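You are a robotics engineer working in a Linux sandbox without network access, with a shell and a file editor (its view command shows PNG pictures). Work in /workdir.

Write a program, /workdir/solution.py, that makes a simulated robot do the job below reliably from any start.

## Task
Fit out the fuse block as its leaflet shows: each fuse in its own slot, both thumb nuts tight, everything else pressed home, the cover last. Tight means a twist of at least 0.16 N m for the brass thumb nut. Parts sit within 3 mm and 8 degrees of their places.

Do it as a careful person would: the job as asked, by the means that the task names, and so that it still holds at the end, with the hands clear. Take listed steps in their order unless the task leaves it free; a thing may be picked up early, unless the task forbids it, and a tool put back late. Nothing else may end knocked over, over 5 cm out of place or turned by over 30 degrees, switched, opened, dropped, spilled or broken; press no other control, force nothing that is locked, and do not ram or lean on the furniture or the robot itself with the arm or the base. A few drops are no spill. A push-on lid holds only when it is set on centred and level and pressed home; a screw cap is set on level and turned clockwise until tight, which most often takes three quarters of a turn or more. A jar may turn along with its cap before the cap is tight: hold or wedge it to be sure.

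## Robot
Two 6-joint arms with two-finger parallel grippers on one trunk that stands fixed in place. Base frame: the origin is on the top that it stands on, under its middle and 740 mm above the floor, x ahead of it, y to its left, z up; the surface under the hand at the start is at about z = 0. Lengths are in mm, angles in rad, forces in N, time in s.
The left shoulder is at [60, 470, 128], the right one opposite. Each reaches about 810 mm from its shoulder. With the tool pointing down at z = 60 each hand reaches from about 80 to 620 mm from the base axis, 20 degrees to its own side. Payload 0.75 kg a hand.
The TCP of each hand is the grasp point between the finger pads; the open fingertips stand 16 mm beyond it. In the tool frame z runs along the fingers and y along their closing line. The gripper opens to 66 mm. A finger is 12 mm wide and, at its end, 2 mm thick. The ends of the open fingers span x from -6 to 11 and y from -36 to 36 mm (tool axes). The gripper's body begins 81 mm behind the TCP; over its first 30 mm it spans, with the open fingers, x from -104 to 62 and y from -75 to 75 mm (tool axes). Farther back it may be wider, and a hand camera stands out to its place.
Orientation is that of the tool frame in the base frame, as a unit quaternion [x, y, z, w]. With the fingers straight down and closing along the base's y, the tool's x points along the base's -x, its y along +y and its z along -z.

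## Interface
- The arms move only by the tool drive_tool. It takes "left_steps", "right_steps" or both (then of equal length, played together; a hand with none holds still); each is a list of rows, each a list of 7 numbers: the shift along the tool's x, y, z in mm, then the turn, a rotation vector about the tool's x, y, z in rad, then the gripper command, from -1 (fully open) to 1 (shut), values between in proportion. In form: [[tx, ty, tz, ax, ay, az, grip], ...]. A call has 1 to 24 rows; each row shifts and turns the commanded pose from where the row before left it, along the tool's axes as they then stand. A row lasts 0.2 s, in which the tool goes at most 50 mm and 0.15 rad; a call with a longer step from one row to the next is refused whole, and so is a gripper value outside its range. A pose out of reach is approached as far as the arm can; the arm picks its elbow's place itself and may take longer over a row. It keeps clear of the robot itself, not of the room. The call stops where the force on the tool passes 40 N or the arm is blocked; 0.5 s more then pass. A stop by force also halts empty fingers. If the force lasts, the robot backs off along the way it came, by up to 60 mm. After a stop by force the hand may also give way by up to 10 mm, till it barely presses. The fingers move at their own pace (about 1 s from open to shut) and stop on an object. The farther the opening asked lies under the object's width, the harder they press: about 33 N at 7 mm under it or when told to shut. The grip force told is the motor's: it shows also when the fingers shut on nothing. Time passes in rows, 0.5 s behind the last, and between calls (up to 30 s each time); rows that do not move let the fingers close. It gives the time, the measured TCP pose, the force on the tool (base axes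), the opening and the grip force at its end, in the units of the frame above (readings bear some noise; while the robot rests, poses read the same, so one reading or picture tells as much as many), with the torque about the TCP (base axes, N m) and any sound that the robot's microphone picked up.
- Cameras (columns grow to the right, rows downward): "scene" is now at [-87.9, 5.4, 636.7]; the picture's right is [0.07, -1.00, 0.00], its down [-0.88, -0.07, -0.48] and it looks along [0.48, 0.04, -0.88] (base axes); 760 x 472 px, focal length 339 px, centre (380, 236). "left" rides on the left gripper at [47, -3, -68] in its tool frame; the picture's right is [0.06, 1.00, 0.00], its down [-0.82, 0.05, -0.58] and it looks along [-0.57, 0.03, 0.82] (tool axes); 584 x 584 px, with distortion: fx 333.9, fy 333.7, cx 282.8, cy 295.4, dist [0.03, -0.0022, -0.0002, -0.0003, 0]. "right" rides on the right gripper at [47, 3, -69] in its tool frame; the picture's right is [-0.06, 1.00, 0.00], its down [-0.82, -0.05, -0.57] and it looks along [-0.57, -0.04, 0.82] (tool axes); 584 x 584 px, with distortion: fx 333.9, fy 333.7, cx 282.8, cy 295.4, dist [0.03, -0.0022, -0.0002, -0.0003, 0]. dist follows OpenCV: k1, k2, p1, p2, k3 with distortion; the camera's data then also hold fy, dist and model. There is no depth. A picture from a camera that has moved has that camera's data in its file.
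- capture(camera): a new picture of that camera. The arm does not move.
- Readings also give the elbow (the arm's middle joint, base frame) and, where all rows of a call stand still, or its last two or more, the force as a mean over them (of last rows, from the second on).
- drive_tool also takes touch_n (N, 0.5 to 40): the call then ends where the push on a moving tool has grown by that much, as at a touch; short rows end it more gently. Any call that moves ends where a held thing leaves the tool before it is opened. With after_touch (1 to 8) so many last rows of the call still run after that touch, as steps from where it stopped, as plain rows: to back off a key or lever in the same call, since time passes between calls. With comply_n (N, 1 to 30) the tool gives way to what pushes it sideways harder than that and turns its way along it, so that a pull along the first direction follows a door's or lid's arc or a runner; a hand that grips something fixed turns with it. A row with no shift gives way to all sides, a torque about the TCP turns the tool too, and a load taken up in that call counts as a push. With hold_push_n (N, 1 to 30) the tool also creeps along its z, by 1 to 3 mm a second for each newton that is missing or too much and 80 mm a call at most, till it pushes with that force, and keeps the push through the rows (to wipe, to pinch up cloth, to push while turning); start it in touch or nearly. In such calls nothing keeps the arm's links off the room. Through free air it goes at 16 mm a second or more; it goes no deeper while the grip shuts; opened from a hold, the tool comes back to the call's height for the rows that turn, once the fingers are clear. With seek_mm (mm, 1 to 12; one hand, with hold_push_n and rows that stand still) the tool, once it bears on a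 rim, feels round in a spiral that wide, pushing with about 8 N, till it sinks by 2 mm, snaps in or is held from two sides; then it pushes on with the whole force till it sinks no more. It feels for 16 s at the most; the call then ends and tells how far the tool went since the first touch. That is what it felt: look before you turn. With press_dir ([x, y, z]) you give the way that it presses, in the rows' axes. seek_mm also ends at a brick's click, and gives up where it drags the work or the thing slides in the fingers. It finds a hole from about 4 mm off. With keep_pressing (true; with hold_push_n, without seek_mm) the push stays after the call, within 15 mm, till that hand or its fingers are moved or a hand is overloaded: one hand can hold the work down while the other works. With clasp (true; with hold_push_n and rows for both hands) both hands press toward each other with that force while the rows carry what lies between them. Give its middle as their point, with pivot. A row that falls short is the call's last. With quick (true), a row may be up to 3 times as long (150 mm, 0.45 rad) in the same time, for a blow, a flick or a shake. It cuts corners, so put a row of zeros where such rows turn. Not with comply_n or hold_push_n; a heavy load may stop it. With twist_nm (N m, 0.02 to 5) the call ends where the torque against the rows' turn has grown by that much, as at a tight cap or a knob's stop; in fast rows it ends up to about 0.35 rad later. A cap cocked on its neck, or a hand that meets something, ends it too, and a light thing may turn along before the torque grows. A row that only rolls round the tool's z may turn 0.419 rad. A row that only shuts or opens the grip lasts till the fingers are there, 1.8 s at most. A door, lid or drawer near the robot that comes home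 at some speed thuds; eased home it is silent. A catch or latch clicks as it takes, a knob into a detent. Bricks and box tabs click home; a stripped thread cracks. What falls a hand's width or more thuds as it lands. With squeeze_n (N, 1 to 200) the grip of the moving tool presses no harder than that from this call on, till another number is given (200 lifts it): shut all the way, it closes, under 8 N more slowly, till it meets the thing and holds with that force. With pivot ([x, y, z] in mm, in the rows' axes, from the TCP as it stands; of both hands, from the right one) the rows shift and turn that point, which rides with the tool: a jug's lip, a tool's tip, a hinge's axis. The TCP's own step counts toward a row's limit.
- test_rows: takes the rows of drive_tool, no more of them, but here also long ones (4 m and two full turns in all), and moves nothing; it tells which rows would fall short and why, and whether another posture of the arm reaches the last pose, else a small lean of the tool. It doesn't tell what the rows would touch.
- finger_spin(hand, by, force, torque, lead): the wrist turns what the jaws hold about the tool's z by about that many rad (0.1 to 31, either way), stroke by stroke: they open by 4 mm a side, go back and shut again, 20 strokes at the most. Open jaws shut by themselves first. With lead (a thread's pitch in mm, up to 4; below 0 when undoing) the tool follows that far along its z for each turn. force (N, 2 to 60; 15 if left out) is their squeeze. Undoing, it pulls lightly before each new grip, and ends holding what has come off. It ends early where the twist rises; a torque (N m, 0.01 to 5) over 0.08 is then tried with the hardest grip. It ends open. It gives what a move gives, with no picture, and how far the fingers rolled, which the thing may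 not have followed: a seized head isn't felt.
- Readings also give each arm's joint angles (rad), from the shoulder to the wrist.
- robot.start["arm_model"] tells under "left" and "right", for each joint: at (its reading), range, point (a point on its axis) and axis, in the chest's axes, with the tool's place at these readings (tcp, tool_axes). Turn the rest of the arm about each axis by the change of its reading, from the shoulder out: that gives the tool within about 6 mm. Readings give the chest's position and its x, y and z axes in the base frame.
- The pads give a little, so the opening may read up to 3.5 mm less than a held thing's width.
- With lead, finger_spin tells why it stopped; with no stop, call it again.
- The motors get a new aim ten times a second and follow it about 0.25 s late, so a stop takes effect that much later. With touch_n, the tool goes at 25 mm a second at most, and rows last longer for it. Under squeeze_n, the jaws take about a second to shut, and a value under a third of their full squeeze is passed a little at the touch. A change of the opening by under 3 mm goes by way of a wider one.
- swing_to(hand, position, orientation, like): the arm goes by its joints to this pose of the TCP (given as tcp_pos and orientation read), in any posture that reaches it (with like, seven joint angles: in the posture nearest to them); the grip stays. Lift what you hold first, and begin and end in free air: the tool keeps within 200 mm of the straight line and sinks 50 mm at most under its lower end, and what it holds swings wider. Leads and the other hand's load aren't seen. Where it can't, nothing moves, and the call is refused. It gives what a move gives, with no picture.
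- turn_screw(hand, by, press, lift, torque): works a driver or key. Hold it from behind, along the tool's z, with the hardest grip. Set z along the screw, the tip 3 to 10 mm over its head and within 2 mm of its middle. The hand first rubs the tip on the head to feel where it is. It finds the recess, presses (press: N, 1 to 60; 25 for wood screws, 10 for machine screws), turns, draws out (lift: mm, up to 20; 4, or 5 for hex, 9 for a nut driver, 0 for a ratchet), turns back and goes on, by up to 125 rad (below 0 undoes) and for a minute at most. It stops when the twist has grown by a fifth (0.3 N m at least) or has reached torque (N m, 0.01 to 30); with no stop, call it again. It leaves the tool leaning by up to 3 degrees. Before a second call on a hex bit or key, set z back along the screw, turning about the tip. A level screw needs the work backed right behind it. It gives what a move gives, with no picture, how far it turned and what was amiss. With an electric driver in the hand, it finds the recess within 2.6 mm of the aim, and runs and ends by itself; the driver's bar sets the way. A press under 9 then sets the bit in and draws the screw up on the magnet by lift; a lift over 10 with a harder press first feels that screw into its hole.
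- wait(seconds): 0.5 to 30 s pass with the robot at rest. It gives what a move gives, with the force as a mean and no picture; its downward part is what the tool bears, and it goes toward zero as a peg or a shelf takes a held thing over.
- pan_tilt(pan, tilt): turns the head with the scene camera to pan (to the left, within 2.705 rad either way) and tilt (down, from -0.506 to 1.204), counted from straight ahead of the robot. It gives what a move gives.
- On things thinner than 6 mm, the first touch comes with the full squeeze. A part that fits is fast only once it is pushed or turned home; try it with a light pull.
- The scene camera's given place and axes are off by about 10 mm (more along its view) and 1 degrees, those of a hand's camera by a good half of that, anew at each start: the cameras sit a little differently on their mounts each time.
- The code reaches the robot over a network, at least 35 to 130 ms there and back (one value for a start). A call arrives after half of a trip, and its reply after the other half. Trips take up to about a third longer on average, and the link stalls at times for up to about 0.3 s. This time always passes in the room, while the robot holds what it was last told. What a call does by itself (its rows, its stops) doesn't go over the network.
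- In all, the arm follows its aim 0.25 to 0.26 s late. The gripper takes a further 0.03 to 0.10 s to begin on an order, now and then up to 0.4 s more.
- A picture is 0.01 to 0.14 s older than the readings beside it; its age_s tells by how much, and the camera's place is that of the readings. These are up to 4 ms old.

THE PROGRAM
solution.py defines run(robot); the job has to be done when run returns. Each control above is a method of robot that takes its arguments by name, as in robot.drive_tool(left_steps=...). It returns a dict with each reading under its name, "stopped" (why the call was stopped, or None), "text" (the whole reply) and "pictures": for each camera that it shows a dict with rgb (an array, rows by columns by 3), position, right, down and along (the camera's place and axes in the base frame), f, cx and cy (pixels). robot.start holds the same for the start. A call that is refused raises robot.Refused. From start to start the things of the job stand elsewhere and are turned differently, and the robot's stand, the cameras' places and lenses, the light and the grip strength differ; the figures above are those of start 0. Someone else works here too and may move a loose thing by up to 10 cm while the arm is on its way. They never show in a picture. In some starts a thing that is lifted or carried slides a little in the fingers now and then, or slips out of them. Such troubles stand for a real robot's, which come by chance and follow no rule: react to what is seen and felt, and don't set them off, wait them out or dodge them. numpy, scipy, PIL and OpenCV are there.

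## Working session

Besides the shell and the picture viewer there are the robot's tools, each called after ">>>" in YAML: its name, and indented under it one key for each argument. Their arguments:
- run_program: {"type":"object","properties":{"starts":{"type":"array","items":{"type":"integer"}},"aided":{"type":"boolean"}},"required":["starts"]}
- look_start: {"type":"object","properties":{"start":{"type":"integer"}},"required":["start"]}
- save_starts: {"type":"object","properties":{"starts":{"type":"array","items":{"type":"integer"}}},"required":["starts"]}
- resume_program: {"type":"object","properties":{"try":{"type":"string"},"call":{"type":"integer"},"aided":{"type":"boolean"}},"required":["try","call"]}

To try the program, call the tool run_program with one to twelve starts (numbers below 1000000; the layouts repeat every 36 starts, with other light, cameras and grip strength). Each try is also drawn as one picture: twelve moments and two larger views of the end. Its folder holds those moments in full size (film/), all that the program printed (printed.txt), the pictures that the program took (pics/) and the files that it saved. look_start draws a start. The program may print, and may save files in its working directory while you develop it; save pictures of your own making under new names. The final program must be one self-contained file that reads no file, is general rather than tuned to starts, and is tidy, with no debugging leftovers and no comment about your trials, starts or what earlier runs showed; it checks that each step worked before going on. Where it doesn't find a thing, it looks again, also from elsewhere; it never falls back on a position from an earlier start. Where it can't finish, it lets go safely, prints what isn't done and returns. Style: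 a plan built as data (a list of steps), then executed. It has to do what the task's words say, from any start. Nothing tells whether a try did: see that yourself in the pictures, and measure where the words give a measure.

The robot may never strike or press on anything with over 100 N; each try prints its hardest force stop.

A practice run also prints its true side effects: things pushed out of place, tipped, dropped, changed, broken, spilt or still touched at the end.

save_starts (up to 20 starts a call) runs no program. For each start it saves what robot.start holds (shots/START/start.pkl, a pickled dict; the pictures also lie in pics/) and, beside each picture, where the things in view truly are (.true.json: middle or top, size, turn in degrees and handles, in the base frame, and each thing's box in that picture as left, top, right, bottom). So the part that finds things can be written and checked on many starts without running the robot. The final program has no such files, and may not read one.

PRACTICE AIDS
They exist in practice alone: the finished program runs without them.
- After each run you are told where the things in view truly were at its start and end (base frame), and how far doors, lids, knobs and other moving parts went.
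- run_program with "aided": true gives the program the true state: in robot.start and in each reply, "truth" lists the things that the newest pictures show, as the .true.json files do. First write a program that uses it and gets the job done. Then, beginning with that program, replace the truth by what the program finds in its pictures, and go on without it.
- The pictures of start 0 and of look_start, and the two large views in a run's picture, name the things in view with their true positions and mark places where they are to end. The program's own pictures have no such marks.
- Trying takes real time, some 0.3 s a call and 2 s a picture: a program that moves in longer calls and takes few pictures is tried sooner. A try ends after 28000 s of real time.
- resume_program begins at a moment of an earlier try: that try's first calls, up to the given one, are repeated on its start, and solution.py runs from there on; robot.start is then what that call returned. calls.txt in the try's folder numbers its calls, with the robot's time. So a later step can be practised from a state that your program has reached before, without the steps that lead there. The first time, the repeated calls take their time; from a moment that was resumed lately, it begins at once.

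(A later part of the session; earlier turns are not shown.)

```bash
cd /workdir && cat src/p9_grasp.py; sed -n 1,200p src/pa_job.py
```

```text
# ---------------------------------------------------------------- choosing how to hold a part

STAGE = (22, 47, 0)   # where a fuse is laid on the block, to be taken again at a slant
REGRASP = 3.0         # the cost of putting a part down and taking it again
MARGIN_COSTS = {1: 5.0, 4: 1.2, 10: 0.3, 22: 0.0}
EXACT = ((np.eye(4), 0),)   # by how much a hand may be turned against the part, and at what cost
LOOSE = EXACT + ((shift(z=-3), 3),) + tuple(slack for side in (-1, 1) for slack in (
    (shift(x=side * 3), 1.5), (turn(x=side * 15 * DEG), 3), (turn(z=side * 20 * DEG), 3)))
TOPPLED = EXACT + tuple((turn(y=side * angle * DEG), cost) for side in (-1, 1) for angle, cost in ((35, 2.5), (60, 6)))


@dataclass(eq=False)
class Hold:
    """A way in which an arm holds a part."""
    arm: Arm
    kind: Kind
    width: float
    held: np.ndarray    # the part's pose in the tool frame
    pinch: np.ndarray   # the point of the part that lies between the pads
    turns: int
    cost: float

    @property
    def sound(self):
        """Whether the fingers stand as far apart as the part is wide."""
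        return abs(self.arm.opening + 1.2 - self.width) < 3

    @property
    def load(self):
        return apply(self.held, np.vstack([solid.points for solid in self.kind.shape] + [self.kind.corners]))


@dataclass
class Reach:
    """A pose of the hand at a part."""
    cost: float
    part: np.ndarray   # the part's pose, turned about its axis as the hold needs it
    tool: np.ndarray
    opening: float
    grounded: bool     # whether the fingertips come down to what the part lies on


def holds(arms, kind):
    """All holds, but for turns of the part that leave it the same."""
    (height, beyond), (along_x, along_y, along_z) = kind.pinch, kind.widths
    grips = [(along_x, height, turn(z=PI / 2), 0), (along_y, height, np.eye(4), 0)]
    grips += [(along_z, np.ptp(kind.corners[:, 2]) / 2, turn(x=side * PI / 2), 1.5) for side in (-1, 1)]
    return [Hold(arm, kind, width, inv(shift(z=z) @ jaws @ turn(y=tip * DEG) @ DOWN @ shift(*[0, 0, beyond] - TIP)),
                 np.array([0, 0, z]), kind.turns, cost)
            for arm in arms for width, z, jaws, cost in grips if width for tip in range(-165, 181, 15)]


def way_in(arm, tool):
    """The direction from which the open fingers come to the pose, between their own planes."""
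    up = arm.upward(tool)
    return up - (up @ tool[:3, 1]) * tool[:3, 1]


def best_reach(hold, pose, room, slacks=EXACT, seating=False, shunned=()):
    """The cheapest pose in which the hand has that hold on a part at the pose, or None."""
    arm, kind, best = hold.arm, hold.kind, None
    pinch = shift(*apply(hold.held, hold.pinch))
    for spin, (slack, cost) in product(range(hold.turns), slacks):
        part = pose @ turn(z=2 * PI * spin / hold.turns)
        tool = part @ inv(hold.held) @ pinch @ slack @ inv(pinch)
        lean = np.arccos(np.clip(-tool[2, 2], -1, 1)) / DEG
        if lean > (kind.lean + 12 if seating else 50):
            continue
        cost += hold.cost + (lean / 20) ** 2 + 6 * (lean > 38 and tool[2, 3] < BLOCK_TOP)
        if not seating:   # better if the fingers close level, and if the camera sees the part from above
            cost += 6 * abs(tool[2, 1]) + 0.5 * ((tool @ arm.mount)[2, 2] > -0.4)
        cost += 5 * sum(norm(gap(tool, other) * LEVER) < 30 for other in shunned)
        if (best and cost >= best.cost) or arm.solve(tool) is None:
            continue
        if slacks is TOPPLED:
            tool = shift(z=np.min(apply(part, kind.corners)[:, 2]) - np.min(apply(tool, hold.load)[:, 2])) @ tool
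        for play, extra in ((8, 0),) if seating else ((14, 0), (7, 1)):
            opening = min(hold.width + play, FULL_OPENING)
            hand = hand_points(opening)
            tips = apply(tool, hand[hand[:, 2] > TIP[2] - 10])
            rise = np.max(room.widened[0](tips) + 0.5 - tips[:, 2])
            raised = shift(z=max(rise, 0)) @ tool
            above = shift(*20 * way_in(arm, raised)) @ raised
            postures = [arm.solve(raised), arm.solve(above)]
            if (rise > (1.5 if seating else 4.5) or any(q is None for q in postures) or abs(postures[0] - postures[1]).max() > 1
                    or arm.from_foot(raised, opening) < FOOT or arm.from_foot(above, opening) < FOOT_BULGE - 3):
                continue
            total = cost + extra + MARGIN_COSTS.get(room.margin(raised, hand), np.inf) + 0.1 / min(map(arm.leeway, postures))
            total += 1.5 * max(0, rise - 1.5) * (lean < 38)
            if total < (best.cost if best else np.inf):
                best = Reach(total, part, raised, opening, rise > 0)
    return best


def put_slacks(kind):
    return TOPPLED if kind in FUSES else EXACT


def stages(bench, kind):
    """The poses in which a part may be put down on its way."""
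    poses = [kind.laid(spot, turn(z=quarter * PI / 2) @ lie) for spot, free in bench.free_spots() if free > kind.radius + 8
             for lie in kind.lies[:1 if kind in FUSES else None]
             for quarter in range(1 if lie is not ON_SIDE and kind.turns > 2 else 4)]
    if kind in FUSES:
        poses += [bench.block @ kind.laid(np.array(STAGE), turn(z=yaw) @ ON_SIDE) for yaw in (0, PI)]
    return poses


def plan_pick(bench, room, kind, pose, seat, shunned):
    """The cheapest way from the pose to the seat: the first hold, its reach, and where to put the part down (or None)."""
    def reaches(place, **options):
        return {hold: reach for hold in choices if (reach := best_reach(hold, place, room, **options))}

    def cheapest(picks):
        return min(((reach.cost + onward[hold][0], hold) for hold, reach in picks.items() if hold in onward),
                   key=lambda choice: choice[0], default=(np.inf, None))

    choices = holds(bench.arms, kind)
    picks = reaches(pose, slacks=LOOSE, shunned=shunned)
    onward = {hold: (reach.cost, None) for hold, reach in reaches(seat, seating=True).items()}
    if picks and cheapest(picks)[0] > min(reach.cost for reach in picks.values()) + min(onward.values(), default=[0])[0] + REGRASP:
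        stops = [(stage, reaches(stage, slacks=put_slacks(kind)), reaches(stage, shunned=shunned))
                 for stage in stages(bench, kind)]
        for stage, puts, retakes in 3 * stops:
            rest = REGRASP + cheapest(retakes)[0]
            for hold, put in puts.items():
                if put.cost + rest < onward.get(hold, [np.inf])[0]:
                    onward[hold] = put.cost + rest, stage
    cost, hold = cheapest(picks)
    note("plan", kind.name, len(picks), cost)  #DBG
    return hold and (hold, picks[hold], onward[hold][1])
# ---------------------------------------------------------------- the work

ATTEMPTS = 7
DRAG = 45          # how far a part is drawn out of a tight place
NUT_THREAD = 5.5   # how far a nut runs on the thread
TIGHT = 0.21       # the twist to which it is taken, in N m
SHOWING = (300, 100, 270, -110, -60, 0)   # the left hand shows the flasher's blades to the right one, or mirrored


class Fitter:
    """Picks up, carries and fits the parts."""

    def __init__(self, bench):
        self.bench = bench
        self.hold = None     # of the part in hand
        self.shunned = []    # poses of a hand in which a pick has failed

    def carry(self, tool, rest=1):
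        self.bench.travel(self.hold.arm, self.hold.arm.nearest(tool), self.hold.load, rest)
        self.check_hold()

    def check_hold(self):
        if not self.hold.sound:
            raise Setback(f"the fingers stand {self.hold.arm.opening} mm apart on the {self.hold.kind.name}")

    def pick(self, hold, reach):
        arm, kind, tool = hold.arm, hold.kind, reach.tool
        up = way_in(arm, tool)
        clear = apply(reach.part, kind.corners)[:, 2].max() - apply(tool, TIP)[2] + 6
        arm.set_opening(reach.opening)
        self.bench.travel(arm, arm.nearest(shift(*up * (clear + 14)) @ tool), rest=2)
        view = arm.look()
        ray = (reach.part - view.pose)[:3, 3]
        spread = [2.5 * (ray[2] / norm(ray)) ** 2, 2.5, 0, 0, 0, 0.04 * (kind.turns != ROUND)]
        seen, match = fit(kind.shape, [view], reach.part, spread, turn(z=np.arctan2(ray[1], ray[0])),
                          self.bench.screens, effort=200)
        note("hover", arm.side, gap(reach.part, seen)[:3], gap(reach.part, seen)[5] / DEG, match)  #DBG
        if match < 0.7 * kind.sure or norm(gap(reach.part, seen)[:3]) > 8:
            raise Setback(f"the {kind.name} is not where it was seen")
        seen = seen if match > kind.sure else reach.part
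        tool = seen @ inv(reach.part) @ tool
        arm.settle(shift(*up * clear) @ tool)
        arm.move(shift(z=-1.2 * reach.grounded) @ tool, learn=False)
        note("down", gap(tool, arm.pose())[:3])  #DBG
        if (arm.pose() - tool)[2, 3] > 1.5:
            arm.move(shift(z=-1 - 1.2 * reach.grounded) @ tool, learn=False)
        if arm.miss(tool) > 3.5 or (arm.pose() - tool)[2, 3] > 3:
            raise Setback(f"the fingers do not get down beside the {kind.name}")
        arm.set_opening(0, squeeze_n=200)
        arm.drive([], rest=1)
        offset = apply(inv(arm.pose()) @ seen, hold.pinch) - apply(hold.held, hold.pinch)
        self.hold = replace(hold, held=shift(*offset * [1, 0, 1]) @ hold.held)
        note("shut", offset, arm.opening, arm.reply[arm.side + "_finger_force"])  #DBG
        self.check_hold()
        arm.rise(35)
        self.check_hold()

    def look_in_hand(self):
        """Takes a picture, and corrects the hold along the fingers' width, where the grip does not centre the part."""
        hold, view = self.hold, self.hold.arm.look()
        seen, match = fit(hold.kind.shape, [view], view.hand @ hold.held, [2, 0, 0, 0, 0, 0], view.hand, effort=100)
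        note("in hand", gap(hold.held, inv(view.hand) @ seen)[0], match)  #DBG
        note_truth(hold, view)  #DBG
        if match > 0.25:
            hold.held = inv(view.hand) @ seen
        return view

    def release(self, opening):
        arm = self.hold.arm
        arm.press(3)
        arm.set_opening(opening)
        self.hold = None
        arm.rise(40)

    def put_down(self, stage):
        hold, arm = self.hold, self.hold.arm
        reach = (best_reach(hold, stage, self.bench.room(), put_slacks(hold.kind))
                 or best_reach(hold, stage, self.bench.room(hints=False), put_slacks(hold.kind)))
        if reach is None:
            raise Setback(f"there is no room to put the {hold.kind.name} down")
        note("put", arm.side, stage[:3, 3], reach.cost)  #DBG
        self.carry(shift(z=22) @ reach.tool)
        arm.move(shift(z=5) @ reach.tool, 40)
        arm.move(shift(z=-1) @ reach.tool, 12, learn=False)
        self.bench.hints.append(Hint(hold.kind, 1, np.r_[apply(stage, hold.kind.middle)[:2], apply(stage, hold.kind.corners)[:, 2].min()]))
        self.release(reach.opening)

    def drag(self, kind, pose):
        """Draws a part that the fingers do not get round toward the open table, under their shut tips."""
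        bench, body = self.bench, apply(pose, kind.shape[0].corners)
        way = bench.way_out(body.mean(0))
        top, bearing = np.r_[body.mean(0)[:2], body[:, 2].max()] + 2 * way, np.arctan2(way[1], way[0])
        room, options = bench.room(), []
        for arm, spin, lean in product(bench.arms, range(0, 360, 45), (0, 15, 30, 45)):
            tool = pointing(top, bearing + spin * DEG, lean * DEG, bearing) @ shift(*-TIP)
            postures = [arm.solve(shift(*step) @ tool) for step in (0 * way, DRAG * way, 25 * arm.upward(tool))]
            if all(q is not None for q in postures) and np.ptp(postures, axis=0).max() < 1 and arm.from_foot(tool, 0) > FOOT + 5:
                cost = MARGIN_COSTS.get(room.margin(tool, hand_points(0)), 50) + lean / 30 + 0.2 / min(map(arm.leeway, postures))
                options.append((cost, arm, tool))
        if not options:
            raise Setback(f"no hand gets at the {kind.name}")
        _, arm, tool = min(options, key=lambda option: option[0])
        note("drag", arm.side, top, way, tool[:3, 2], _)  #DBG
        self.touch(arm, tool)
        arm.move(shift(*DRAG * way - [0, 0, 4]) @ tool, learn=False)
        note("dragged", gap(tool, arm.pose())[:3], arm.reply[arm.side + "_contact_force"])  #DBG
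        arm.rise(40)
        bench.hints.append(Hint(kind, 1, (top + DRAG * way) * [1, 1, 0]))

    def touch(self, arm, tool):
        """Shuts the empty fingers and brings them down on what lies at the pose."""
        arm.set_opening(0, squeeze_n=200)
        self.bench.travel(arm, arm.nearest(arm.lifted(tool, 25)))
        arm.settle(arm.lifted(tool, 6))
        arm.move(shift(z=-4) @ tool, 12, learn=False)
        note("touch", gap(tool, arm.pose())[:3], arm.reply[arm.side + "_contact_force"])  #DBG

    def press_home(self, arm, top, force):
        """Presses on a part with the shut fingers, their ends lying across it."""
        tools = [pointing(top, heading(self.bench.block) + yaw) @ shift(*-TIP) for yaw in (-PI / 2, PI / 2)]
        self.touch(arm, max(tools, key=lambda tool: -np.inf if arm.solve(tool) is None else arm.leeway(arm.solve(tool))))
        arm.press(force)
        note("pressed", apply(arm.pose(), TIP) - top, arm.reply[arm.side + "_contact_force"])  #DBG
        arm.press(3)
        arm.rise(40)

    def fetch(self, kind, pose, seat):
        """Gets the part into a hold in which it can be fitted, putting it down on the way where need be."""
        bench = self.bench
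        for _ in range(6):
            bench.forget(kind, pose)
            plan = sum(apart(tool[:3, 3], apply(pose, kind.middle)) < 30 for tool in self.shunned) != 2 and (
                plan_pick(bench, bench.room(), kind, pose, seat, self.shunned)
                or plan_pick(bench, bench.room(hints=False), kind, pose, seat, self.shunned))
            try:
                if not plan:
                    self.shunned.append(shift(*apply(pose, kind.middle)))
                    self.drag(kind, pose)
                    pose = bench.find(kind)
                    continue
                hold, reach, stage = plan
                note("pick", hold.arm.side, reach.tool[:3, 3], "z", reach.tool[:3, 2], "x", reach.tool[:3, 0], reach.opening, reach.cost, hold.arm.solve(reach.tool))  #DBG
                self.shunned.append(reach.tool)
                self.pick(hold, reach)
                self.shunned.pop()
            except Setback:
                bench.hints.append(Hint(kind, 1, apply(pose, kind.middle) * [1, 1, 0]))
                raise
            if stage is None:
                return
            self.put_down(stage)
            pose = bench.examine(kind, [hold.arm.look()], bench.hints[-1].point)
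            if pose is None:
                bench.strays.add(kind)
                pose = bench.find(kind)
        raise Setback(f"the {kind.name} does not come into a hold that serves")

    def find_blades(self):
        """Shows the flasher's underside to the other hand's camera, to learn which way its blades run."""
        hold, bench = self.hold, self.bench
        watcher = bench.arms[hold.arm is bench.arms[0]]
        self.carry(mirrored(hold.arm, *SHOWING), rest=3)
        for elevation, bearing in ((20, -70), (10, -90), (25, -55)):
            tips = apply(hold.arm.pose() @ hold.held, [0, 0, 5])
            aim = mirrored(watcher, 0, 0, 0, bearing, -elevation - 30, 0)
            ray = mirrored(watcher, 0, 0, 0, bearing, -elevation - 90, 0)[:3, 2]
            bench.travel(watcher, watcher.solve(shift(*tips - 120 * ray - (aim @ watcher.mount)[:3, 3]) @ aim), rest=3, alone=False)
            view = watcher.look()
            part = hold.arm.pose() @ hold.held
            starts = [part @ turn(z=i * PI / 18) for i in range(18)]
            seen, match = fit(FLASHER_BLADES, [view], starts, [3, 3, 1, 0, 0, 0.1], part, effort=1500)
            note("blades", (inv(part) @ seen)[:3, 3], heading(inv(part) @ seen) / DEG, match)  #DBG
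            if match > 0.3:
                hold.held, hold.turns = hold.held @ turn(z=heading(inv(part) @ seen)), 2
                return
        raise Setback("the flasher's blades are not to be made out")

    def insert(self, seat):
        """One try at taking the part in hand home."""
        hold, arm, kind, bench = self.hold, self.hold.arm, self.hold.kind, self.bench
        reach = best_reach(hold, seat, bench.room(hints=False), seating=True)
        if reach is None:
            raise Setback(f"the {kind.name} cannot be fitted as it is held")
        self.carry(shift(z=kind.entry + 15) @ reach.tool, rest=2)
        seat = bench.block_in(self.look_in_hand()) @ inv(bench.block) @ reach.part

        def over_seat(height):
            return shift(z=height) @ seat @ inv(hold.held)

        def offset():
            return (arm.pose() @ hold.held - seat)[:3, 3]

        def at(tag): note("  ", tag, (inv(seat) @ arm.pose() @ hold.held)[:3, 3], rotvec(inv(seat) @ arm.pose() @ hold.held) / DEG, arm.reply[arm.side + "_contact_force"], arm.opening, arm.sounds)  #DBG
        note("insert", arm.side, reach.tool[:3, 2], reach.cost, arm.q)  #DBG
        arm.sounds = ""
        arm.settle(over_seat(kind.entry + 4))
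        at("over")  #DBG
        for height in np.linspace(kind.entry - kind.bite, 0, 2 + int(kind.entry / 8)):
            arm.move(over_seat(height), 12, learn=False)
            at(round(height))  #DBG
```

```bash
cd /workdir && sed -n 200,370p src/pa_job.py; cat dev/harness.py dev/rep.py dev/dt.sh; cat only.json
```

```text
            at(round(height))  #DBG
            if offset()[2] > max(height + 2, 4.5) or kind.bite < 3:
                arm.seek(max(kind.push / 2, 8), 4)
                at("seek")  #DBG
                if offset()[2] > height + 2:
                    break
            if offset()[2] < 2 or arm.snapped:
                break
        sunk = offset()[2] < kind.entry - 2
        for force in (kind.push, kind.push + 8):
            if sunk and norm(offset()[:2]) < 5 and not (arm.snapped if kind.push else offset()[2] < 3.5):
                arm.press(force)
                at("press")  #DBG
        self.check_hold()
        if arm.snapped if kind.push else offset()[2] < 4.5 and norm(offset()[:2]) < 6:
            self.release(reach.opening)
            if kind in FUSES:
                self.press_home(arm, apply(seat, [0, 0, kind.corners[:, 2].max() + 1]), kind.push)
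            if kind.push and not arm.snapped:
                raise Setback(f"the {kind.name} has popped out again")
            return True
        if not sunk and offset()[2] < kind.entry + 8:   # it stands on the rim, which tells how far it sticks out
            hold.held = inv(arm.pose()) @ shift(z=kind.entry - offset()[2]) @ arm.pose() @ hold.held
        arm.move(shift(z=kind.entry + 15 - offset()[2]) @ arm.pose(), learn=False)
        if sunk and kind in FUSES:
            raise Setback(f"the {kind.name} has given way in the fingers")
        return False

    def recover(self, kind):
        """Lays down what is in hand, or notes where it was lost, and lifts the hands."""
        bench, hold = self.bench, self.hold
        bench.strays.add(kind)
        if hold and hold.sound:
            room = bench.room()
            options = [(reach.cost, i, stage) for i, stage in enumerate(stages(bench, kind))
                       if (reach := best_reach(hold, stage, room, put_slacks(kind)))]
            for _, _, stage in sorted(options)[:3]:
                with suppress(Setback):
                    self.put_down(stage)
                    break
        if self.hold:
            bench.hints.append(Hint(kind, 1, apply(hold.arm.pose(), TIP) * [1, 1, 0]))
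            self.hold = None
        for arm in bench.arms:
            if arm.grip == 1:
                arm.set_opening(max(kind.widths) + 8)
            if arm.pose()[2, 3] < 130:
                with suppress(Setback):
                    arm.rise(40)

    def fit(self, kind, seat):
        """Takes a part of the kind from the table to its seat, and a nut on till it is tight."""
        bench, at_seat = self.bench, False
        for _ in range(ATTEMPTS):
            try:
                pose = bench.look_at_seat(kind, seat) if at_seat else None
                if pose is None or kind.push or (pose - seat)[2, 3] > 3:
                    self.fetch(kind, bench.find(kind) if pose is None else pose, seat)
                    if kind is FLASHER:
                        self.find_blades()
                    if not any(self.insert(seat) for _ in range(3)):
                        raise Setback(f"the {kind.name} does not go home")
                if kind is NUT:
                    self.tighten(seat @ shift(z=-NUT_THREAD))
                break
            except Setback as setback:
                print(f"Setback: {setback}.")
                note("SETBACK", setback)  #DBG
                at_seat = (not (self.hold and self.hold.sound)
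                           and any(apart(apply(arm.pose(), TIP), seat[:3, 3]) < 25 for arm in bench.arms))
                self.recover(kind)
                if isinstance(setback, Lost):
                    raise
        else:
            raise Setback(f"the {kind.name} is not in after {ATTEMPTS} attempts")
        bench.loose.remove(kind)
        bench.hints = [hint for hint in bench.hints if hint.kind in bench.loose]
        bench.fixed += kind.things(seat @ shift(z=-NUT_THREAD * (kind is NUT)))

    def tighten(self, seat):
        """Runs the nut down in strokes that keep the fingers off the strip's body, then pulls it tight."""
        bench = self.bench
        middle = heading(bench.block) + PI * ((inv(bench.block) @ seat)[0, 3] > 0)

        def at(yaw, across=0.7):
            return pointing(seat[:3, 3] + [0, 0, 22], middle + yaw * DEG) @ shift(-across)

        def line_up(pose):
            for _ in range(3):
                x, y, z, _, _, roll = gap(np.eye(4), inv(pose) @ arm.pose())
                if abs(x) < 1.4 and abs(y) < 2 and -2.2 < z < 3.2 and abs(roll) < 4 * DEG:
                    break
                arm.settle(shift(z=18) @ pose)
                arm.move(pose, learn=False)

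        def stroke(pose, squeeze, angle, step, twist):
            """Gives how far the hand turned till the twist stopped it, or None if it turned freely."""
            line_up(correction @ pose)
            arm.set_opening(0, squeeze_n=squeeze)
            if abs(arm.opening + 1 - NUT.widths[0]) > 3:
                raise Setback("the nut is not between the fingers")
            before = arm.q[5]
            stop = arm.roll(angle, step, twist_nm=twist)
            turned = (arm.q[5] - before) * arm.chain.sense
            note("stroke", squeeze, turned / DEG, (inv(correction @ pose) @ arm.pose())[:3, 3], arm.opening, arm.reply[arm.side + "_torque"][2], bool(stop), arm.sounds)  #DBG
            arm.set_opening(30)
            arm.roll(-turned, 0.41)
            return turned if stop else None

        choices = [(arm, first) for first in range(45, -1, -5) for arm in bench.nearest_first(seat[:3, 3])
                   if all(arm.solve(at(yaw)) is not None for yaw in range(-45, first + 1, 5))]
        if not choices:
            raise Setback("no hand can turn the nut")
        arm, first = choices[0]
        arm.set_opening(30)
        bench.travel(arm, arm.nearest(shift(z=34) @ at(first)), rest=2)
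        correction = bench.block_in(arm.look()) @ inv(bench.block)
        pulls = 0
        for _ in range(50):
            if pulls == 0 and stroke(at(first), 20, (first + 45) * DEG, 0.27, 0.1) is None:
                continue
            turned = stroke(at(min(first, 20), 2), 200, 0.6, 0.025, TIGHT)
            if pulls and turned is not None and turned < 12 * DEG:
                arm.rise(40)
                return
            pulls = 0 if turned is None else pulls + 1
        raise Setback("the nut does not come tight")


@dataclass
class Step:
    kind: Kind
    seat: np.ndarray   # in the block's frame

    def __str__(self):
        return f"{self.kind.name} at ({self.seat[0, 3]:.0f}, {self.seat[1, 3]:.0f})"


PLAN = [
    Step(STRIP, shift(0, STUD_Y, 2.3)),
    *(Step(NUT, shift(x, STUD_Y, 4 + NUT_THREAD)) for x in STUD_XS),
    *(Step(BOOT, shift(x, STUD_Y, 18)) for x in STUD_XS),
    *(Step(kind, shift(FUSE_X, y, -7)) for kind, y in zip(FUSES[::-1], FUSE_YS[::-1])),
    *(Step(RELAY, shift(SOCKET_X, y, -10.5)) for y in RELAY_YS),
    Step(FLASHER, shift(SOCKET_X, FLASHER_Y, -10.5)),
    Step(COVER, shift(z=-26) @ turn(z=PI / 2)),
]


def run(robot):
    bench = Bench(robot, [step.kind for step in PLAN])
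    fitter, remaining = Fitter(bench), list(PLAN)
    try:
        bench.calibrate()
        bench.take_stock()
        while remaining:
            checkpoint(fitter, remaining)  #DBG
            fitter.fit(remaining[0].kind, bench.block @ remaining[0].seat)
            remaining.pop(0)
        print("The block is fitted out.")
    except Setback as setback:
        print(f"Stopped: {setback}. Not fitted: {'; '.join(map(str, remaining))}.")
    for arm in bench.arms:
        with suppress(Setback):
            bench.park(arm)
# ---- development harness
import os, pickle, time, traceback, json, resource
np.set_printoptions(precision=2, suppress=True, linewidth=250)
_S = dict(n=0, clock=0.0, out=None, t0=time.time(), resume=None, limit=3200)
_KINDS = {k.name: k for k in [STRIP, NUT, BOOT, RELAY, FLASHER, COVER, *FUSES]}

def note(*a):
    if _S['out']: print(f"{_S['n']:4d} {_S['clock']:6.1f}", *[round(float(x), 3) if isinstance(x, float) else x for x in a], file=_S['out'], flush=True)

def note_truth(hold, view):
    mid = apply(view.hand @ hold.held, (hold.kind.corners.min(0) + hold.kind.corners.max(0)) / 2)
    ts = [t for t in _S.get('truth') or [] if norm(np.array(t['centre']) - mid) < 25]
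    for t in ts[:1]: note('   truth', t['name'], np.array(t['centre']) - mid, t['tilt'], t['yaw'])

def checkpoint(fitter, remaining):
    b = fitter.bench
    note('=====', remaining[0], 'cpu', round(time.process_time()), 'real', round(time.time() - _S['t0']), 'MB', resource.getrusage(0).ru_maxrss // 1024)
    st = dict(n=_S['n'], clock=_S['clock'], left=len(remaining), block=b.block, fixed=b.fixed, cover=b.cover, loose=[k.name for k in b.loose],
              strays=[k.name for k in b.strays], hints=[(h.kind.name, h.score, h.point) for h in b.hints],
              arms=[{k: v for k, v in a.__dict__.items() if k not in ('robot', 'chain', 'reply')} for a in b.arms])
    if _S.get('save', True):
        with open('states.pkl', 'ab') as f: pickle.dump(st, f)

def _read(path):
    out = []
    with open(path, 'rb') as f:
        while True:
            try: out.append(pickle.load(f))
            except Exception: return out

def restore(b, st):
    b.calibration.block, b.fixed, b.cover = st['block'], list(st['fixed']), st['cover']
    b.loose = [_KINDS[n] for n in st['loose']]; b.strays = {_KINDS[n] for n in st['strays']}
    b.hints = [Hint(_KINDS[n], s, p) for n, s, p in st['hints']]
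    for a, d in zip(b.arms, st['arms']): a.__dict__.update(d)

class Log:
    def __init__(self, robot, start):
        self.robot, self.start, self.Refused = robot, start, robot.Refused
        self.f = open('log.pkl', 'wb'); self.dump('start', {}, start)
    def dump(self, name, kw, r):
        q = dict(r)
        q['pictures'] = {c: {k: (v if k != 'rgb' else None) for k, v in p.items()} for c, p in r.get('pictures', {}).items()}
        for c, p in r.get('pictures', {}).items():
            if p['rgb'] is not None:
                os.makedirs('raw', exist_ok=True); cv2.imwrite(f"raw/{_S['n']:04d}_{c}.png", p['rgb'][..., ::-1])
        pickle.dump((_S['n'], name, kw, q), self.f); self.f.flush()
    def __getattr__(self, name):
        def call(**kw):
            _S['n'] += 1
            if _S['clock'] > _S['limit']: raise TimeoutError('sim clock limit')
            try: r = getattr(self.robot, name)(**kw)
            except self.Refused as e:
                note('REFUSED', name, str(e)[:150]); self.dump(name, kw, dict(refused=str(e))); raise
            _S['clock'] = r.get('clock', _S['clock']); self.dump(name, kw, r); _S['truth'] = r.get('truth')
            if r.get('stopped') and 'torque' not in r['stopped'] and 'sank' not in r['stopped']: note('STOP', r['stopped'][:130])
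            if r.get('heard') and r['heard'] != 'snap': note('HEARD', r['heard'])
            return r
        return call

def start_from(st):
    global PLAN
    calibrate, take_stock = Bench.calibrate, Bench.take_stock
    Bench.calibrate = lambda self: restore(self, st); Bench.take_stock = lambda self: None
    PLAN = PLAN[len(PLAN) - st['left']:]
    _S['n'], _S['clock'] = st['n'], st['clock']

_run = run
def run(robot):
    _S['out'] = open('out.txt', 'w'); start = robot.start
    if start['clock'] > 5:
        d = open('/workdir/resume.txt').read().strip()
        st = min(_read(d + '/states.pkl'), key=lambda s: abs(s['clock'] - start['clock']))
        start = {**_read(d + '/log.pkl')[0][3], **{k: v for k, v in start.items() if k != 'pictures'}}
        start_from(st)
    only = (lambda d: d.get(os.getcwd().split('start')[-1], d.get('*')))(json.load(open('/workdir/only.json'))) if os.path.exists('/workdir/only.json') else None
    job = _run
    if only and only[0] == 'drop':
        job = partial(drop_test, names=only[1:]); _S['limit'] = 2200
    elif only:
        global PLAN, identify
        _S['limit'] = 500 + 200 * sum(any(s.kind.name.startswith(o) for o in only) for s in PLAN); real_identify = identify
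        def identify(kind, views, point, ground, screens):
            if kind in FUSES and any(('boot' in t['name'] or 'nut' in t['name']) and apart(np.array(t['centre']), point) < 14 for t in _S.get('truth') or []): return None
            return real_identify(kind, views, point, ground, screens)
        everything = [s.kind for s in PLAN]; init = Bench.__init__
        Bench.__init__ = lambda self, robot, kinds: init(self, robot, everything)
        PLAN = [s for s in PLAN if any(s.kind.name.startswith(o) for o in only)]
    try: job(Log(robot, start))
    except TimeoutError: note('TIMEOUT'); print('TIMEOUT')
    except Exception:
        note('CRASH', traceback.format_exc()); raise
    note('END', 'cpu', round(time.process_time()), 'real', round(time.time() - _S['t0']))

# ---- cases for offline tuning, and the drop test
_look, _identify = Arm.look, identify
def _tagged(self):
    v = _look(self); v.n = _S['n']; return v
Arm.look = _tagged
_TRUE = {'cover': 'clear cover', 'thumb nut': 'brass thumb nut', 'stud boot': 'red stud boot', 'relay': 'black relay', 'flasher': 'silver flasher can'}
def _true(kind, point, r=30):
    return min([t for t in _S.get('truth') or [] if t['name'] == _TRUE.get(kind.name, kind.name) and apart(np.array(t['centre']), point) < r],
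               key=lambda t: apart(np.array(t['centre']), point), default=None)
def identify(kind, views, point, ground, screens):
    pose = _identify(kind, views, point, ground, screens)
    if _S['out']:
        t = _true(kind, point)
        with open('cases.pkl', 'ab') as f: pickle.dump(([v.n for v in views], kind.name, point, t), f)
        note('  ident', len(views), None if pose is None else round(np.degrees(np.arccos(np.clip(pose[2, 2], -1, 1)))), 'true', t and (t['centre'], t['tilt']))
    return pose

def drop_test(robot, names):
    bench = Bench(robot, [s.kind for s in PLAN]); fitter = Fitter(bench); rnd = np.random.default_rng(int(os.getcwd().split('start')[-1]))
    bench.calibrate(); bench.take_stock()
    for name in names:
        step = next(s for s in PLAN if s.kind.name.startswith(name)); kind, seat = step.kind, bench.block @ step.seat
        checkpoint(fitter, [step]); dropped = False
        for _ in range(6):
            try:
                fitter.fetch(kind, bench.find(kind), seat); hold = fitter.hold; arm = hold.arm
                spots = bench.free_spots(); spot = spots[3 + (arm.side == 'right')][0]
                fitter.carry(shift(*spot + [0, 0, 110] - arm.pose()[:3, 3]) @ arm.pose(), rest=2); arm.look()
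                t = _true(kind, apply(arm.pose() @ hold.held, kind.middle))
                note('HELD', kind.name, 'after drop' if dropped else 'first', 'believed', round(np.degrees(np.arccos((arm.pose() @ hold.held)[2, 2]))), 'true', t and t['tilt'])
                if dropped:
                    fitter.recover(kind); bench.strays.discard(kind); break
                for _ in range(50):
                    tool = pointing(spot + [0, 0, rnd.uniform(70, 170)], rnd.uniform(-1.5, 1.5), rnd.uniform(0, 1.1), rnd.uniform(-PI, PI))
                    if arm.solve(tool) is not None: break
                fitter.carry(tool); arm.set_opening(66); arm.drive([], rest=3); dropped = True; arm.grip = 1
                raise Setback('dropped on purpose')
            except Setback as e:
                note('SETBACK', e); fitter.recover(kind)
                if isinstance(e, Lost): break
        else: note('GAVE UP', kind.name)
"""offline access to a run: states, arms, views"""
import sys, glob, importlib, pickle, lib, fb
from fb import *
from off import crop, show, tile, plane
class R_: pass
class Run:
    def __init__(s,name):
        s.d=name if name.startswith('/') else sorted(glob.glob(f'/workdir/runs/*{name}'))[-1]
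        s.log={n:(nm,kw,r) for n,nm,kw,r in lib.read_log(s.d)}; s.states=fb._read(s.d+'/states.pkl')
        r=R_(); r.start=s.log[min(s.log)][2]; r.Refused=Exception
        s.bench=Bench(r,[]); s.at(0)
    def at(s,n):
        st=[x for x in s.states if x['n']<=n] or s.states[:1]
        fb.restore(s.bench,st[-1])
        k=max([m for m in s.log if m<=n and 'left_tcp_pos' in s.log[m][2]],default=min(s.log))
        for a in s.bench.arms: a.read(s.log[k][2])
        return s.bench
    def view(s,n):
        b=s.at(n); (c,p),=s.log[n][2]['pictures'].items(); p=dict(p); p['rgb']=cv2.imread(f'{s.d}/raw/{n:04d}_{c}.png')[...,::-1].copy()
        a=b.arms[c=='right']; return View(p,a,a.q)
    def pics(s,a=1,b=10**9): return [n for n in s.log if s.log[n][0]=='capture' and a<=n<=b]
    def truth(s,n,name=''): return [t for t in s.log[n][2].get('truth',[]) if name in t['name']]
def full(v,z=1,gam=.7): return cv2.resize(np.uint8((v.rgb[::-1,::-1]/255.)**gam*255),None,fx=z,fy=z,interpolation=cv2.INTER_AREA)
for d in "$@"; do echo "== $d"; grep -E "HELD.*after|SETBACK|ident|GAVE|drag |STOP|TIMEOUT| put |CRASH" $d/out.txt | grep -v "ident . None true None" | sed 's/^ *\([0-9]*\) *[0-9.]* */\1 /; s/\.0\b//g; s/SETBACK dropped on purpose/DROP/; s/ident /i/; s/true (\[[^,]*,[^,]*, \([^]]*\)\], \([0-9]*\))/(z\1 t\2)/; s/put \(.\)[a-z]* .*/put\1/; s/true None/(-)/; s/SETBACK/!!/; s/STOP stopped in row.*limit at/F/; s/drag .*/drag/; s/after drop believed//' | cut -c1-48 | tr '\n' ';' | sed 's/;\([0-9]* HELD[^;]*\);/; \1\n/g' | cut -c1-${W:-700}; echo; done
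{"1": ["drop", "main", "thumb", "stud", "relay", "flasher", "thumb"], "2": ["drop", "thumb", "stud", "relay", "flasher", "main", "stud"], "3": ["drop", "stud", "relay", "flasher", "main", "thumb", "thumb"], "4": ["drop", "relay", "flasher", "main", "thumb", "stud", "stud"], "5": ["drop", "flasher", "main", "thumb", "stud", "relay", "thumb"], "7": ["drop", "main", "thumb", "stud", "relay", "flasher", "stud"], "14": ["drop", "thumb", "stud", "relay", "flasher", "main", "thumb"], "16": ["drop", "stud", "relay", "flasher", "main", "thumb", "stud"], "102": ["red", "white"], "99": ["green", "white"]}
```

```bash
cd /workdir && nproc && free -g | head -2 && W=900 bash dev/dt.sh runs/032_start{1,2,3,4,5,7,14,16} | cut -c1-900; cat dev/off.py
```

```text
2
               total        used        free      shared  buff/cache   available
Mem:               3           0           3           0           0           3
== runs/032_start1
49 i2 0 (z7 t0);59 !! the right arm does not reach there;59 putr;71 i2 0 (z7 t0);75 i4 0 (z7 t0);90 DROP;96 i2 0 (z7 t0);101 i4 0 (z7 t0); 111 HELD main fuse strip  1 true 1
111 putr;122 i2 0 (z7 t0);136 DROP;146 i2 0 (z7 t0);151 i4 0 (z7 t0); 163 HELD thumb nut  0 true 1
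163 putr;174 i2 0 (z7 t0);189 DROP;199 i2 None (z7 t90);213 i2 0 (z7 t0);219 i4 0 (z7 t0); 230 HELD stud boot  1 true 0
230 putr;243 i2 0 (z18 t0);257 DROP;266 i2 93 (z14 t90);270 i4 92 (z14 t90);278 putl;286 i1 89 (z14 t90);292 i3 89 (z14 t90);303 putl;310 i1 0 (z18 t0);314 i3 0 (z18 t0); 324 HELD relay  0 true 0
324 putl;335 i2 0 (z22 t0);343 putl;350 i1 0 (z22 t0);366 DROP;375 i2 166 (-);383 i2 90 (-);396 i2 177 (-);400 i4 173 (-);409 !! the fingers stand 38.4 mm apart on the fl;425 i2 101 (-);476 i2 88 (-);490 i2 22 (-);502 i2 84 (-);511 i2 90 (-);515 i4 0 (-);525 !! the fingers stand 0 mm apart on the flash;531 i2 0 (-);539 i2 161 (-);547 i2 98 (-);560 i2 0 (-);564 i4 0 (-);576 putl;583 i1 0 (-);588 i3 176 (-);598 putr;626 i2 53 (-);634 i2 162 (-);669 i2 76 (-);678 i2 12 (-);686 i2 93 (-);698 i2 90 (-);734 i2 176 (-);738 i4 178 (-);742 !! the flasher is not where it was seen;748 i2 93 (-);756 i2 148 (-);776 i2 0 (-);820 i2 38 (-);864 i2 93 (-);872 i2 0 (-);888 i2 163 (-);897 i2 90 (-);903 TIMEOUT;

== runs/032_start2
49 i2 0 (z7 t0);63 DROP;70 i2 0 (z7 t0);75 i4 0 (z7 t0); 85 HELD thumb nut  1 true 1
85 putr;96 i2 0 (z7 t0);109 DROP;119 i2 None (z7 t90);133 i2 0 (z7 t0);137 i4 0 (z7 t0); 148 HELD stud boot  0 true 0
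148 putr;160 i2 0 (z18 t0);175 DROP;185 i2 0 (z18 t0);189 i4 0 (z18 t0); 201 HELD relay  0 true 0
201 putl;212 i2 0 (z22 t0);221 putl;228 i1 0 (z22 t0);246 DROP;268 i2 0 (-);272 i4 0 (-);280 !! the fingers stand 0 mm apart on the flash;290 i2 61 (-);306 i2 86 (-);314 i2 94 (-);354 i2 88 (-);366 i2 0 (-);370 i4 0 (-);379 !! the fingers stand 0 mm apart on the flash;385 i2 0 (-);389 i4 0 (-);393 !! the flasher is not where it was seen;398 i2 23 (-);406 i2 85 (-);422 i2 171 (-);426 i4 86 (-);426 drag;438 i2 0 (-);442 i4 43 (-);450 !! the fingers stand 0.1 mm apart on the fla;456 i2 89 (-);468 i2 15 (-);480 i2 90 (-);489 i2 0 (-);493 i4 176 (-);496 !! the flasher is not where it was seen;497 GAVE UP flasher;501 i2 0 (z7 t0);516 DROP;521 i2 90 (z9 t90);527 i4 None (z9 t90);586 i2 89 (z9 t90);592 i4 None (z9 t90);592 !! no main fuse strip is to be seen;604 i2 None (z7 t90);609 i2 0 (z7 t0);622 DROP;633 i2 None (z7 t90);647 i2 None (z7 t90);705 i2 None (z7 t90);716 i2 86 (z7 t90);720 i4 89 
756 putr;

== runs/032_start3
50 i2 0 (z7 t0);64 DROP;73 F 46 N (the readings are from after the stop);73 i1 90 (z7 t90);78 i3 91 (z7 t90);88 putr;95 i1 0 (z7 t0);99 i3 None (z7 t0);103 i2 0 (z7 t0);107 i4 0 (z7 t0); 117 HELD stud boot  1 true 1
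117 putr;129 i2 0 (z18 t0);142 DROP;151 i2 3 (z18 t0);155 i4 0 (z18 t0); 168 HELD relay  1 true 1
168 putl;179 i2 0 (z22 t0);192 STOP stopped in row 14 (left hand): the held;192 !! the left arm stopped in row 14 (left hand;208 i2 0 (-);212 i4 0 (-);221 !! the fingers stand 0 mm apart on the flash;227 i2 0 (-);231 i4 0 (-);235 !! the flasher is not where it was seen;241 i2 0 (-);250 i2 90 (-);259 i2 0 (-);279 i2 0 (-);283 i4 0 (-);283 drag;301 i2 0 (-);319 i2 0 (-);323 i4 177 (-);332 !! the fingers stand 0 mm apart on the flash;338 i2 0 (-);343 i4 0 (-);346 !! the flasher is not where it was seen;351 i2 0 (-);356 i4 0 (-);360 !! the flasher is not where it was seen;361 GAVE UP flasher;366 i2 0 (z7 t0);381 DROP;449 !! no main fuse strip is to be seen;455 i2 0 (z7 t0);466 STOP stopped in row 15 (right hand): the hel;466 !! the right arm stopped in row 15 (right ha;476 i2 0 (z7 t0);481 i4 0 (z7 t0);494 DROP;504 i2 0 (z7 t180);508 i4 0 (z7 t180); 519 HELD thumb nut  0 true 180
519 putr;531 i2 0 (z7 t180);545 DROP;561 i2 95 (z12 t90);565 i4 93 (z12 t90);568 !! the thumb nut is not where it was seen;575 i2 94 (z12 t90);579 i4 92 (z12 t90);589 !! the fingers do not get down beside the th;597 i2 94 (z12 t90);601 i4 91 (z12 t90);601 drag;623 i2 95 (z11 t90);627 i4 91 (z11 t90);635 !! the fingers do not get down beside the th;643 i2 95 (z11 t90);647 i4 91 (z11 t90);655 putr;663 i1 0 (z7 t0);668 i3 0 (z7 t0); 678 HELD thumb nut  1 true 1
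678 putl;

== runs/032_start4
49 i2 0 (z18 t0);69 DROP;83 i2 0 (z18 t0);87 i4 0 (z18 t0); 99 HELD relay  0 true 0
99 putl;111 i2 0 (z22 t0);122 putl;129 i1 0 (z22 t0);143 DROP;158 i2 180 (-);163 i4 175 (-);174 putr;181 i1 90 (-);186 i3 90 (-);194 !! the fingers stand 35.9 mm apart on the fl;200 i2 92 (-);224 i2 94 (-);264 i2 106 (-);282 i2 97 (-);290 i2 88 (-);294 i4 0 (-);303 !! the fingers stand 0.1 mm apart on the fla;309 i2 93 (-);313 i4 0 (-);322 !! the fingers stand 0 mm apart on the flash;328 i2 96 (-);332 i4 94 (-);341 !! the fingers stand 0.2 mm apart on the fla;347 i2 93 (-);351 i4 0 (-);360 !! the fingers stand 0.1 mm apart on the fla;362 GAVE UP flasher;367 i2 0 (z7 t0);370 !! the main fuse strip is not where it was s;379 i2 0 (z7 t0);384 i4 0 (z7 t0);397 DROP;406 i2 91 (z9 t90);410 i4 None (z9 t90);468 i2 91 (z9 t90);472 i4 None (z9 t90);472 !! no main fuse strip is to be seen;477 i2 0 (z7 t0);492 DROP;501 i2 0 (z7 t0);505 i4 0 (z7 t0); 516 HELD thumb nut  1 true 1
516 putr;527 i2 0 (z7 t0);542 DROP;552 i2 92 (z7 t90);556 i4 93 (z7 t90);566 putr;573 i1 0 (z7 t0);579 i3 None (z7 t0);585 i2 0 (z7 t0);590 i4 0 (z7 t0); 604 HELD stud boot  0 true 1
604 putr;617 i2 0 (z7 t0);633 DROP;643 i2 179 (z7 t180);648 i4 178 (z7 t180);659 putr;667 i1 None (z7 t90);672 i2 None (z7 t90);682 i2 0 (z7 t0);686 i4 0 (z7 t0); 697 HELD stud boot  1 true 1
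697 putr;

== runs/032_start5
48 i2 0 (z22 t0);56 putl;64 i1 0 (z22 t0);80 DROP;127 i2 74 (-);135 i2 94 (-);144 i2 91 (-);153 i2 0 (-);158 i4 175 (-);167 !! the fingers stand 36.6 mm apart on the fl;178 i2 23 (-);196 i2 166 (-);205 i2 0 (-);245 i2 97 (-);253 i2 0 (-);270 i2 114 (-);301 i2 89 (z15 t91);307 i4 89 (z15 t91);316 putr;323 i1 90 (z15 t91);328 i3 89 (z15 t91);339 putr;346 i1 179 (z22 t180);351 i3 179 (z22 t180);359 putr;367 i1 92 (z15 t91);372 i3 92 (z15 t91);380 putr;387 i1 0 (z22 t0);393 i3 0 (z22 t0); 403 HELD flasher  0 true 0
403 putr;414 i2 0 (z7 t0);428 DROP;434 i2 0 (z7 t0);438 i4 0 (z7 t0); 448 HELD main fuse strip  0 true 0
448 putr;460 i2 0 (z7 t0);476 DROP;487 i2 0 (z7 t0);491 i4 0 (z7 t0);494 !! the thumb nut is not where it was seen;503 i2 0 (z7 t0);507 i4 0 (z7 t0); 520 HELD thumb nut  1 true 1
520 putr;532 i2 0 (z7 t0);545 DROP;555 i2 92 (z7 t90);559 i4 93 (z7 t90);567 putr;574 i1 0 (z7 t0);579 i3 0 (z7 t0); 589 HELD stud boot  1 true 1
589 putr;601 i2 0 (z18 t0);616 DROP;639 i2 95 (z14 t90);643 i4 90 (z14 t90);654 putl;662 i1 0 (z18 t0);667 i3 0 (z18 t0); 680 HELD relay  1 true 1
680 putl;692 i2 0 (z7 t0);707 DROP;716 i2 88 (z12 t90);720 i4 92 (z12 t90);731 putr;738 i1 90 (z11 t90);743 i3 93 (z11 t90);753 putr;760 i1 0 (z7 t0);764 i3 0 (z7 t0); 774 HELD thumb nut  1 true 0
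774 putr;

== runs/032_start7
49 i2 0 (z7 t0);62 DROP;125 !! no main fuse strip is to be seen;130 i2 0 (z7 t0);145 DROP;155 i2 0 (z7 t0);159 i4 0 (z7 t0); 170 HELD thumb nut  1 true 1
170 putr;182 i2 0 (z7 t0);197 DROP;207 i2 0 (z7 t0);212 i4 0 (z7 t0); 224 HELD stud boot  1 true 1
224 putr;237 i2 0 (z18 t0);252 DROP;262 i2 0 (z18 t0);266 i4 0 (z18 t0); 276 HELD relay  0 true 0
276 putl;289 i2 0 (z22 t0);304 DROP;317 i2 0 (-);333 i2 0 (-);337 i4 177 (-);340 !! the flasher is not where it was seen;345 i2 165 (-);365 i2 92 (-);405 i2 0 (-);421 i2 84 (-);461 i2 90 (z15 t91);466 i4 90 (z15 t91);475 putr;482 i1 0 (z22 t0);486 i3 0 (z22 t0); 497 HELD flasher  0 true 1
497 putr;510 i2 None (z7 t90);515 i2 0 (z7 t0);519 !! the stud boot is not where it was seen;530 i2 None (z7 t90);534 i2 0 (z7 t0);538 i4 0 (z7 t0);555 DROP;562 i2 0 (z7 t90);567 i4 None (z7 t90);574 i2 None (z7 t90);642 i2 None (z7 t90);647 i2 None (z7 t90);657 !! no stud boot is to be seen;

== runs/032_start14
49 i2 0 (z7 t0);63 DROP;74 i2 0 (z7 t0);78 i4 0 (z7 t0); 90 HELD thumb nut  0 true 0
90 putr;102 i2 0 (z7 t0);116 DROP;125 i2 0 (z7 t0);129 i4 None (z7 t0);143 i2 None (z7 t87);201 i2 None (z7 t87);205 i2 0 (z7 t0);209 i4 None (z7 t0);214 !! no stud boot is to be seen;219 i2 0 (z18 t0);228 !! the left arm does not reach there;228 putl;240 i2 0 (z18 t0);244 i4 0 (z18 t0);262 DROP;273 i2 179 (z18 t180);277 i4 178 (z18 t180);285 putl;286 STOP stopped in row 14 (left hand): the held;286 !! the left arm stopped in row 14 (left hand;304 i2 0 (z18 t0);308 i4 0 (z18 t0); 319 HELD relay  0 true 2
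319 putl;330 i2 0 (z22 t0);347 DROP;361 i2 119 (-);365 i4 0 (-);369 !! the flasher is not where it was seen;374 i2 0 (-);378 i4 0 (-);382 !! the flasher is not where it was seen;387 i2 168 (-);391 i4 0 (-);401 !! the fingers stand 0.3 mm apart on the fla;407 i2 23 (-);420 i2 177 (-);424 i4 177 (-);434 putl;436 STOP stopped in row 18 (left hand): the held;436 !! the left arm stopped in row 18 (left hand;451 i2 89 (-);467 i2 90 (-);504 i2 76 (-);508 i4 0 (-);518 !! the fingers stand 0.2 mm apart on the fla;520 GAVE UP flasher;524 i2 0 (z7 t0);540 DROP;554 i2 0 (z7 t0);558 i4 0 (z7 t0); 571 HELD main fuse strip  1 true 1
571 putr;584 i2 0 (z7 t0);600 DROP;606 i2 0 (z7 t0);610 i4 0 (z7 t0); 622 HELD thumb nut  2 true 1
622 putr;

== runs/032_start16
49 i2 0 (z7 t0);64 DROP;74 i2 0 (z7 t0);80 i4 0 (z7 t0); 90 HELD stud boot  1 true 1
90 putr;102 i2 0 (z18 t0);117 DROP;126 i2 0 (z18 t0);130 i4 0 (z18 t0); 140 HELD relay  1 true 0
140 putl;151 i2 0 (z22 t0);171 DROP;181 i2 90 (z15 t91);185 i4 92 (z15 t91);194 putr;201 i1 176 (z22 t0);205 i3 0 (z22 t0); 216 HELD flasher  1 true 1
216 putr;227 i2 0 (z7 t0);241 DROP;250 F 48 N (the readings are from after the stop;250 i1 91 (z9 t90);255 i3 91 (z9 t90);255 drag;263 F 67 N (the readings are from after the stop;265 F 44 N (the readings are from after the stop;267 STOP stopped in row 4 (right hand): the arm ;271 F 55 N (the readings are from after the stop;273 F 40 N (the readings are from after the stop;327 F 54 N (the readings are from after the stop;327 i1 88 (z9 t90);332 i3 None (z9 t90);332 !! no main fuse strip is to be seen;338 i2 0 (z7 t0);352 DROP;366 i2 0 (z7 t0);372 i4 0 (z7 t0); 385 HELD thumb nut  1 true 1
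385 putr;397 i2 180 (z7 t180);401 i4 None (z7 t180);406 i2 0 (z7 t0);422 DROP;432 i2 179 (z7 t180);436 i4 None (z7 t180);505 i2 180 (z7 t180);509 i4 None (z7 t180);519 !! no stud boot is to be seen;

import lib, pickle, glob
from fb import *
class _R: pass
def last(k=-1): return sorted(glob.glob('/workdir/runs/*'))[k]
def load(d):
    log=lib.read_log(d)
    r=_R(); r.start=log[0][3]
    arms={h:Arm(r,h) for h in ('left','right')}
    c=pickle.load(open(d+'/cal.pkl','rb'))
    for h,a in arms.items(): a.offsets,a.mount,a.given_mount=c['arms'][h]
    V={}
    for n,cam,p,rr in lib.load_pics(d):
        if n==0 or cam=='scene': continue
        for a in arms.values(): a.read(rr)
        a=arms[cam]; V[n]=View(p,a,a.q); V[n].truth=rr.get('truth'); V[n].tools={h:b.pose() for h,b in arms.items()}
    for h,a in arms.items():
        a.table_colour=c.get('table',{}).get(h)
    return V,c['block'],arms
def wbox(x,y,z0,z1,cx=0,cy=0):
    c=np.array([[cx+a*x/2,cy+b*y/2,z] for z in (z0,z1) for a,b in ((1,1),(1,-1),(-1,-1),(-1,1))])
    return [c[[0,1,2,3,0]],c[[4,5,6,7,4]]]+[c[[i,i+4]] for i in range(4)]
def ring(r,z,cx=0,cy=0):
    t=np.linspace(0,2*PI,40); return [np.c_[cx+r*np.cos(t),cy+r*np.sin(t),z+0*t]]
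def print_lines():
    return sum([wbox(l,w,0,0,x,y)[:1] for x,y,l,w,_ in block_print()],[])
def crop(v, centre, half, zoom, items=(), cam=None, gam=.6):
    """upright crop about a 3D point with wireframes: items = (pose, lines, colour)"""
    c=v.project(np.array(centre,float),cam); n=int(2*half*zoom)
    M=np.array([[-zoom,0,n/2+zoom*c[0]],[0,-zoom,n/2+zoom*c[1]]])
    im=cv2.warpAffine(v.rgb,M,(n,n),flags=cv2.INTER_CUBIC); im=np.uint8((im/255.)**gam*255)
    for pose,lines,col in items:
        for l in lines:
            p=v.project(apply(pose,l),cam)@M[:,:2].T+M[:,2]
            cv2.polylines(im,[np.int32(p*8)],False,col,1,cv2.LINE_AA,3)
    return im
def grid(im, u0, v0, res, step=10):
    im=im.copy()
    for k in range(-400,400,step):
        j=int((k-u0)/res); i=int((v0-k)/res)
        if 0<=j<im.shape[1]: im[::4,j]=(255,0,0); cv2.putText(im,str(k),(j+1,10),0,.35,(255,255,0))
        if 0<=i<im.shape[0]: im[i,::4]=(255,0,0); cv2.putText(im,str(k),(0,i-1),0,.35,(255,255,0))
    return im
def plane(v, cam, o, eu, ev, u0, u1, v0, v1, res, step=10, gam=.6):
    us=np.arange(u0,u1,res); vs=np.arange(v1,v0,-res)
    X=np.array(o)+us[None,:,None]*np.array(eu)+vs[:,None,None]*np.array(ev)
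    im=cv2.remap(v.rgb,*np.moveaxis(v.project(X,cam).astype(np.float32),-1,0),cv2.INTER_CUBIC)
    return grid(np.uint8((im/255.)**gam*255),u0,v1,res,step)
RED=(255,0,0); GRN=(0,255,0)
def show(v, solids, pose, half=60, zoom=4, gam=.7, text='', centre=None, screens=()):
    c3=apply(pose,np.mean([s.corners.mean(0) for s in solids],0)) if centre is None else centre
    im=crop(v,c3,half,zoom,gam=gam); c=v.project(c3); n=im.shape[0]
    for s,wh,pix,ac,rim,w in visible_edges(v,solids,pose[None],screens):
        for p,r in zip(n/2+zoom*(c-pix[w>0]),rim[w>0]): cv2.circle(im,tuple(np.int32(p*8)),8,(0,255,0) if r else (0,255,255),-1,cv2.LINE_AA,3)
    cv2.putText(im,text,(2,12),0,.42,(255,255,0)); return im
def tile(ims,cols,name='a'):
    h=max(i.shape[0] for i in ims); w=max(i.shape[1] for i in ims)
    out=np.zeros((h*((len(ims)+cols-1)//cols),w*cols,3),np.uint8)
    for k,i in enumerate(ims): out[k//cols*h:k//cols*h+i.shape[0],k%cols*w:k%cols*w+i.shape[1]]=i
    lib.save(name,out)
def dataset(pattern='013'):
    for d in sorted(glob.glob(f'/workdir/runs/{pattern}_*')):
        V,B,arms=load(d); idx,T=pickle.load(open(d+'/index.pkl','rb'))
        for a in arms.values(): a.table_colour=np.median([V[c].table_colour() for c,k,t in idx if k=='survey' and V[c].arm is a],0).astype(np.float32)
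        yield d.split('start')[1],V,B,arms,idx,T
```

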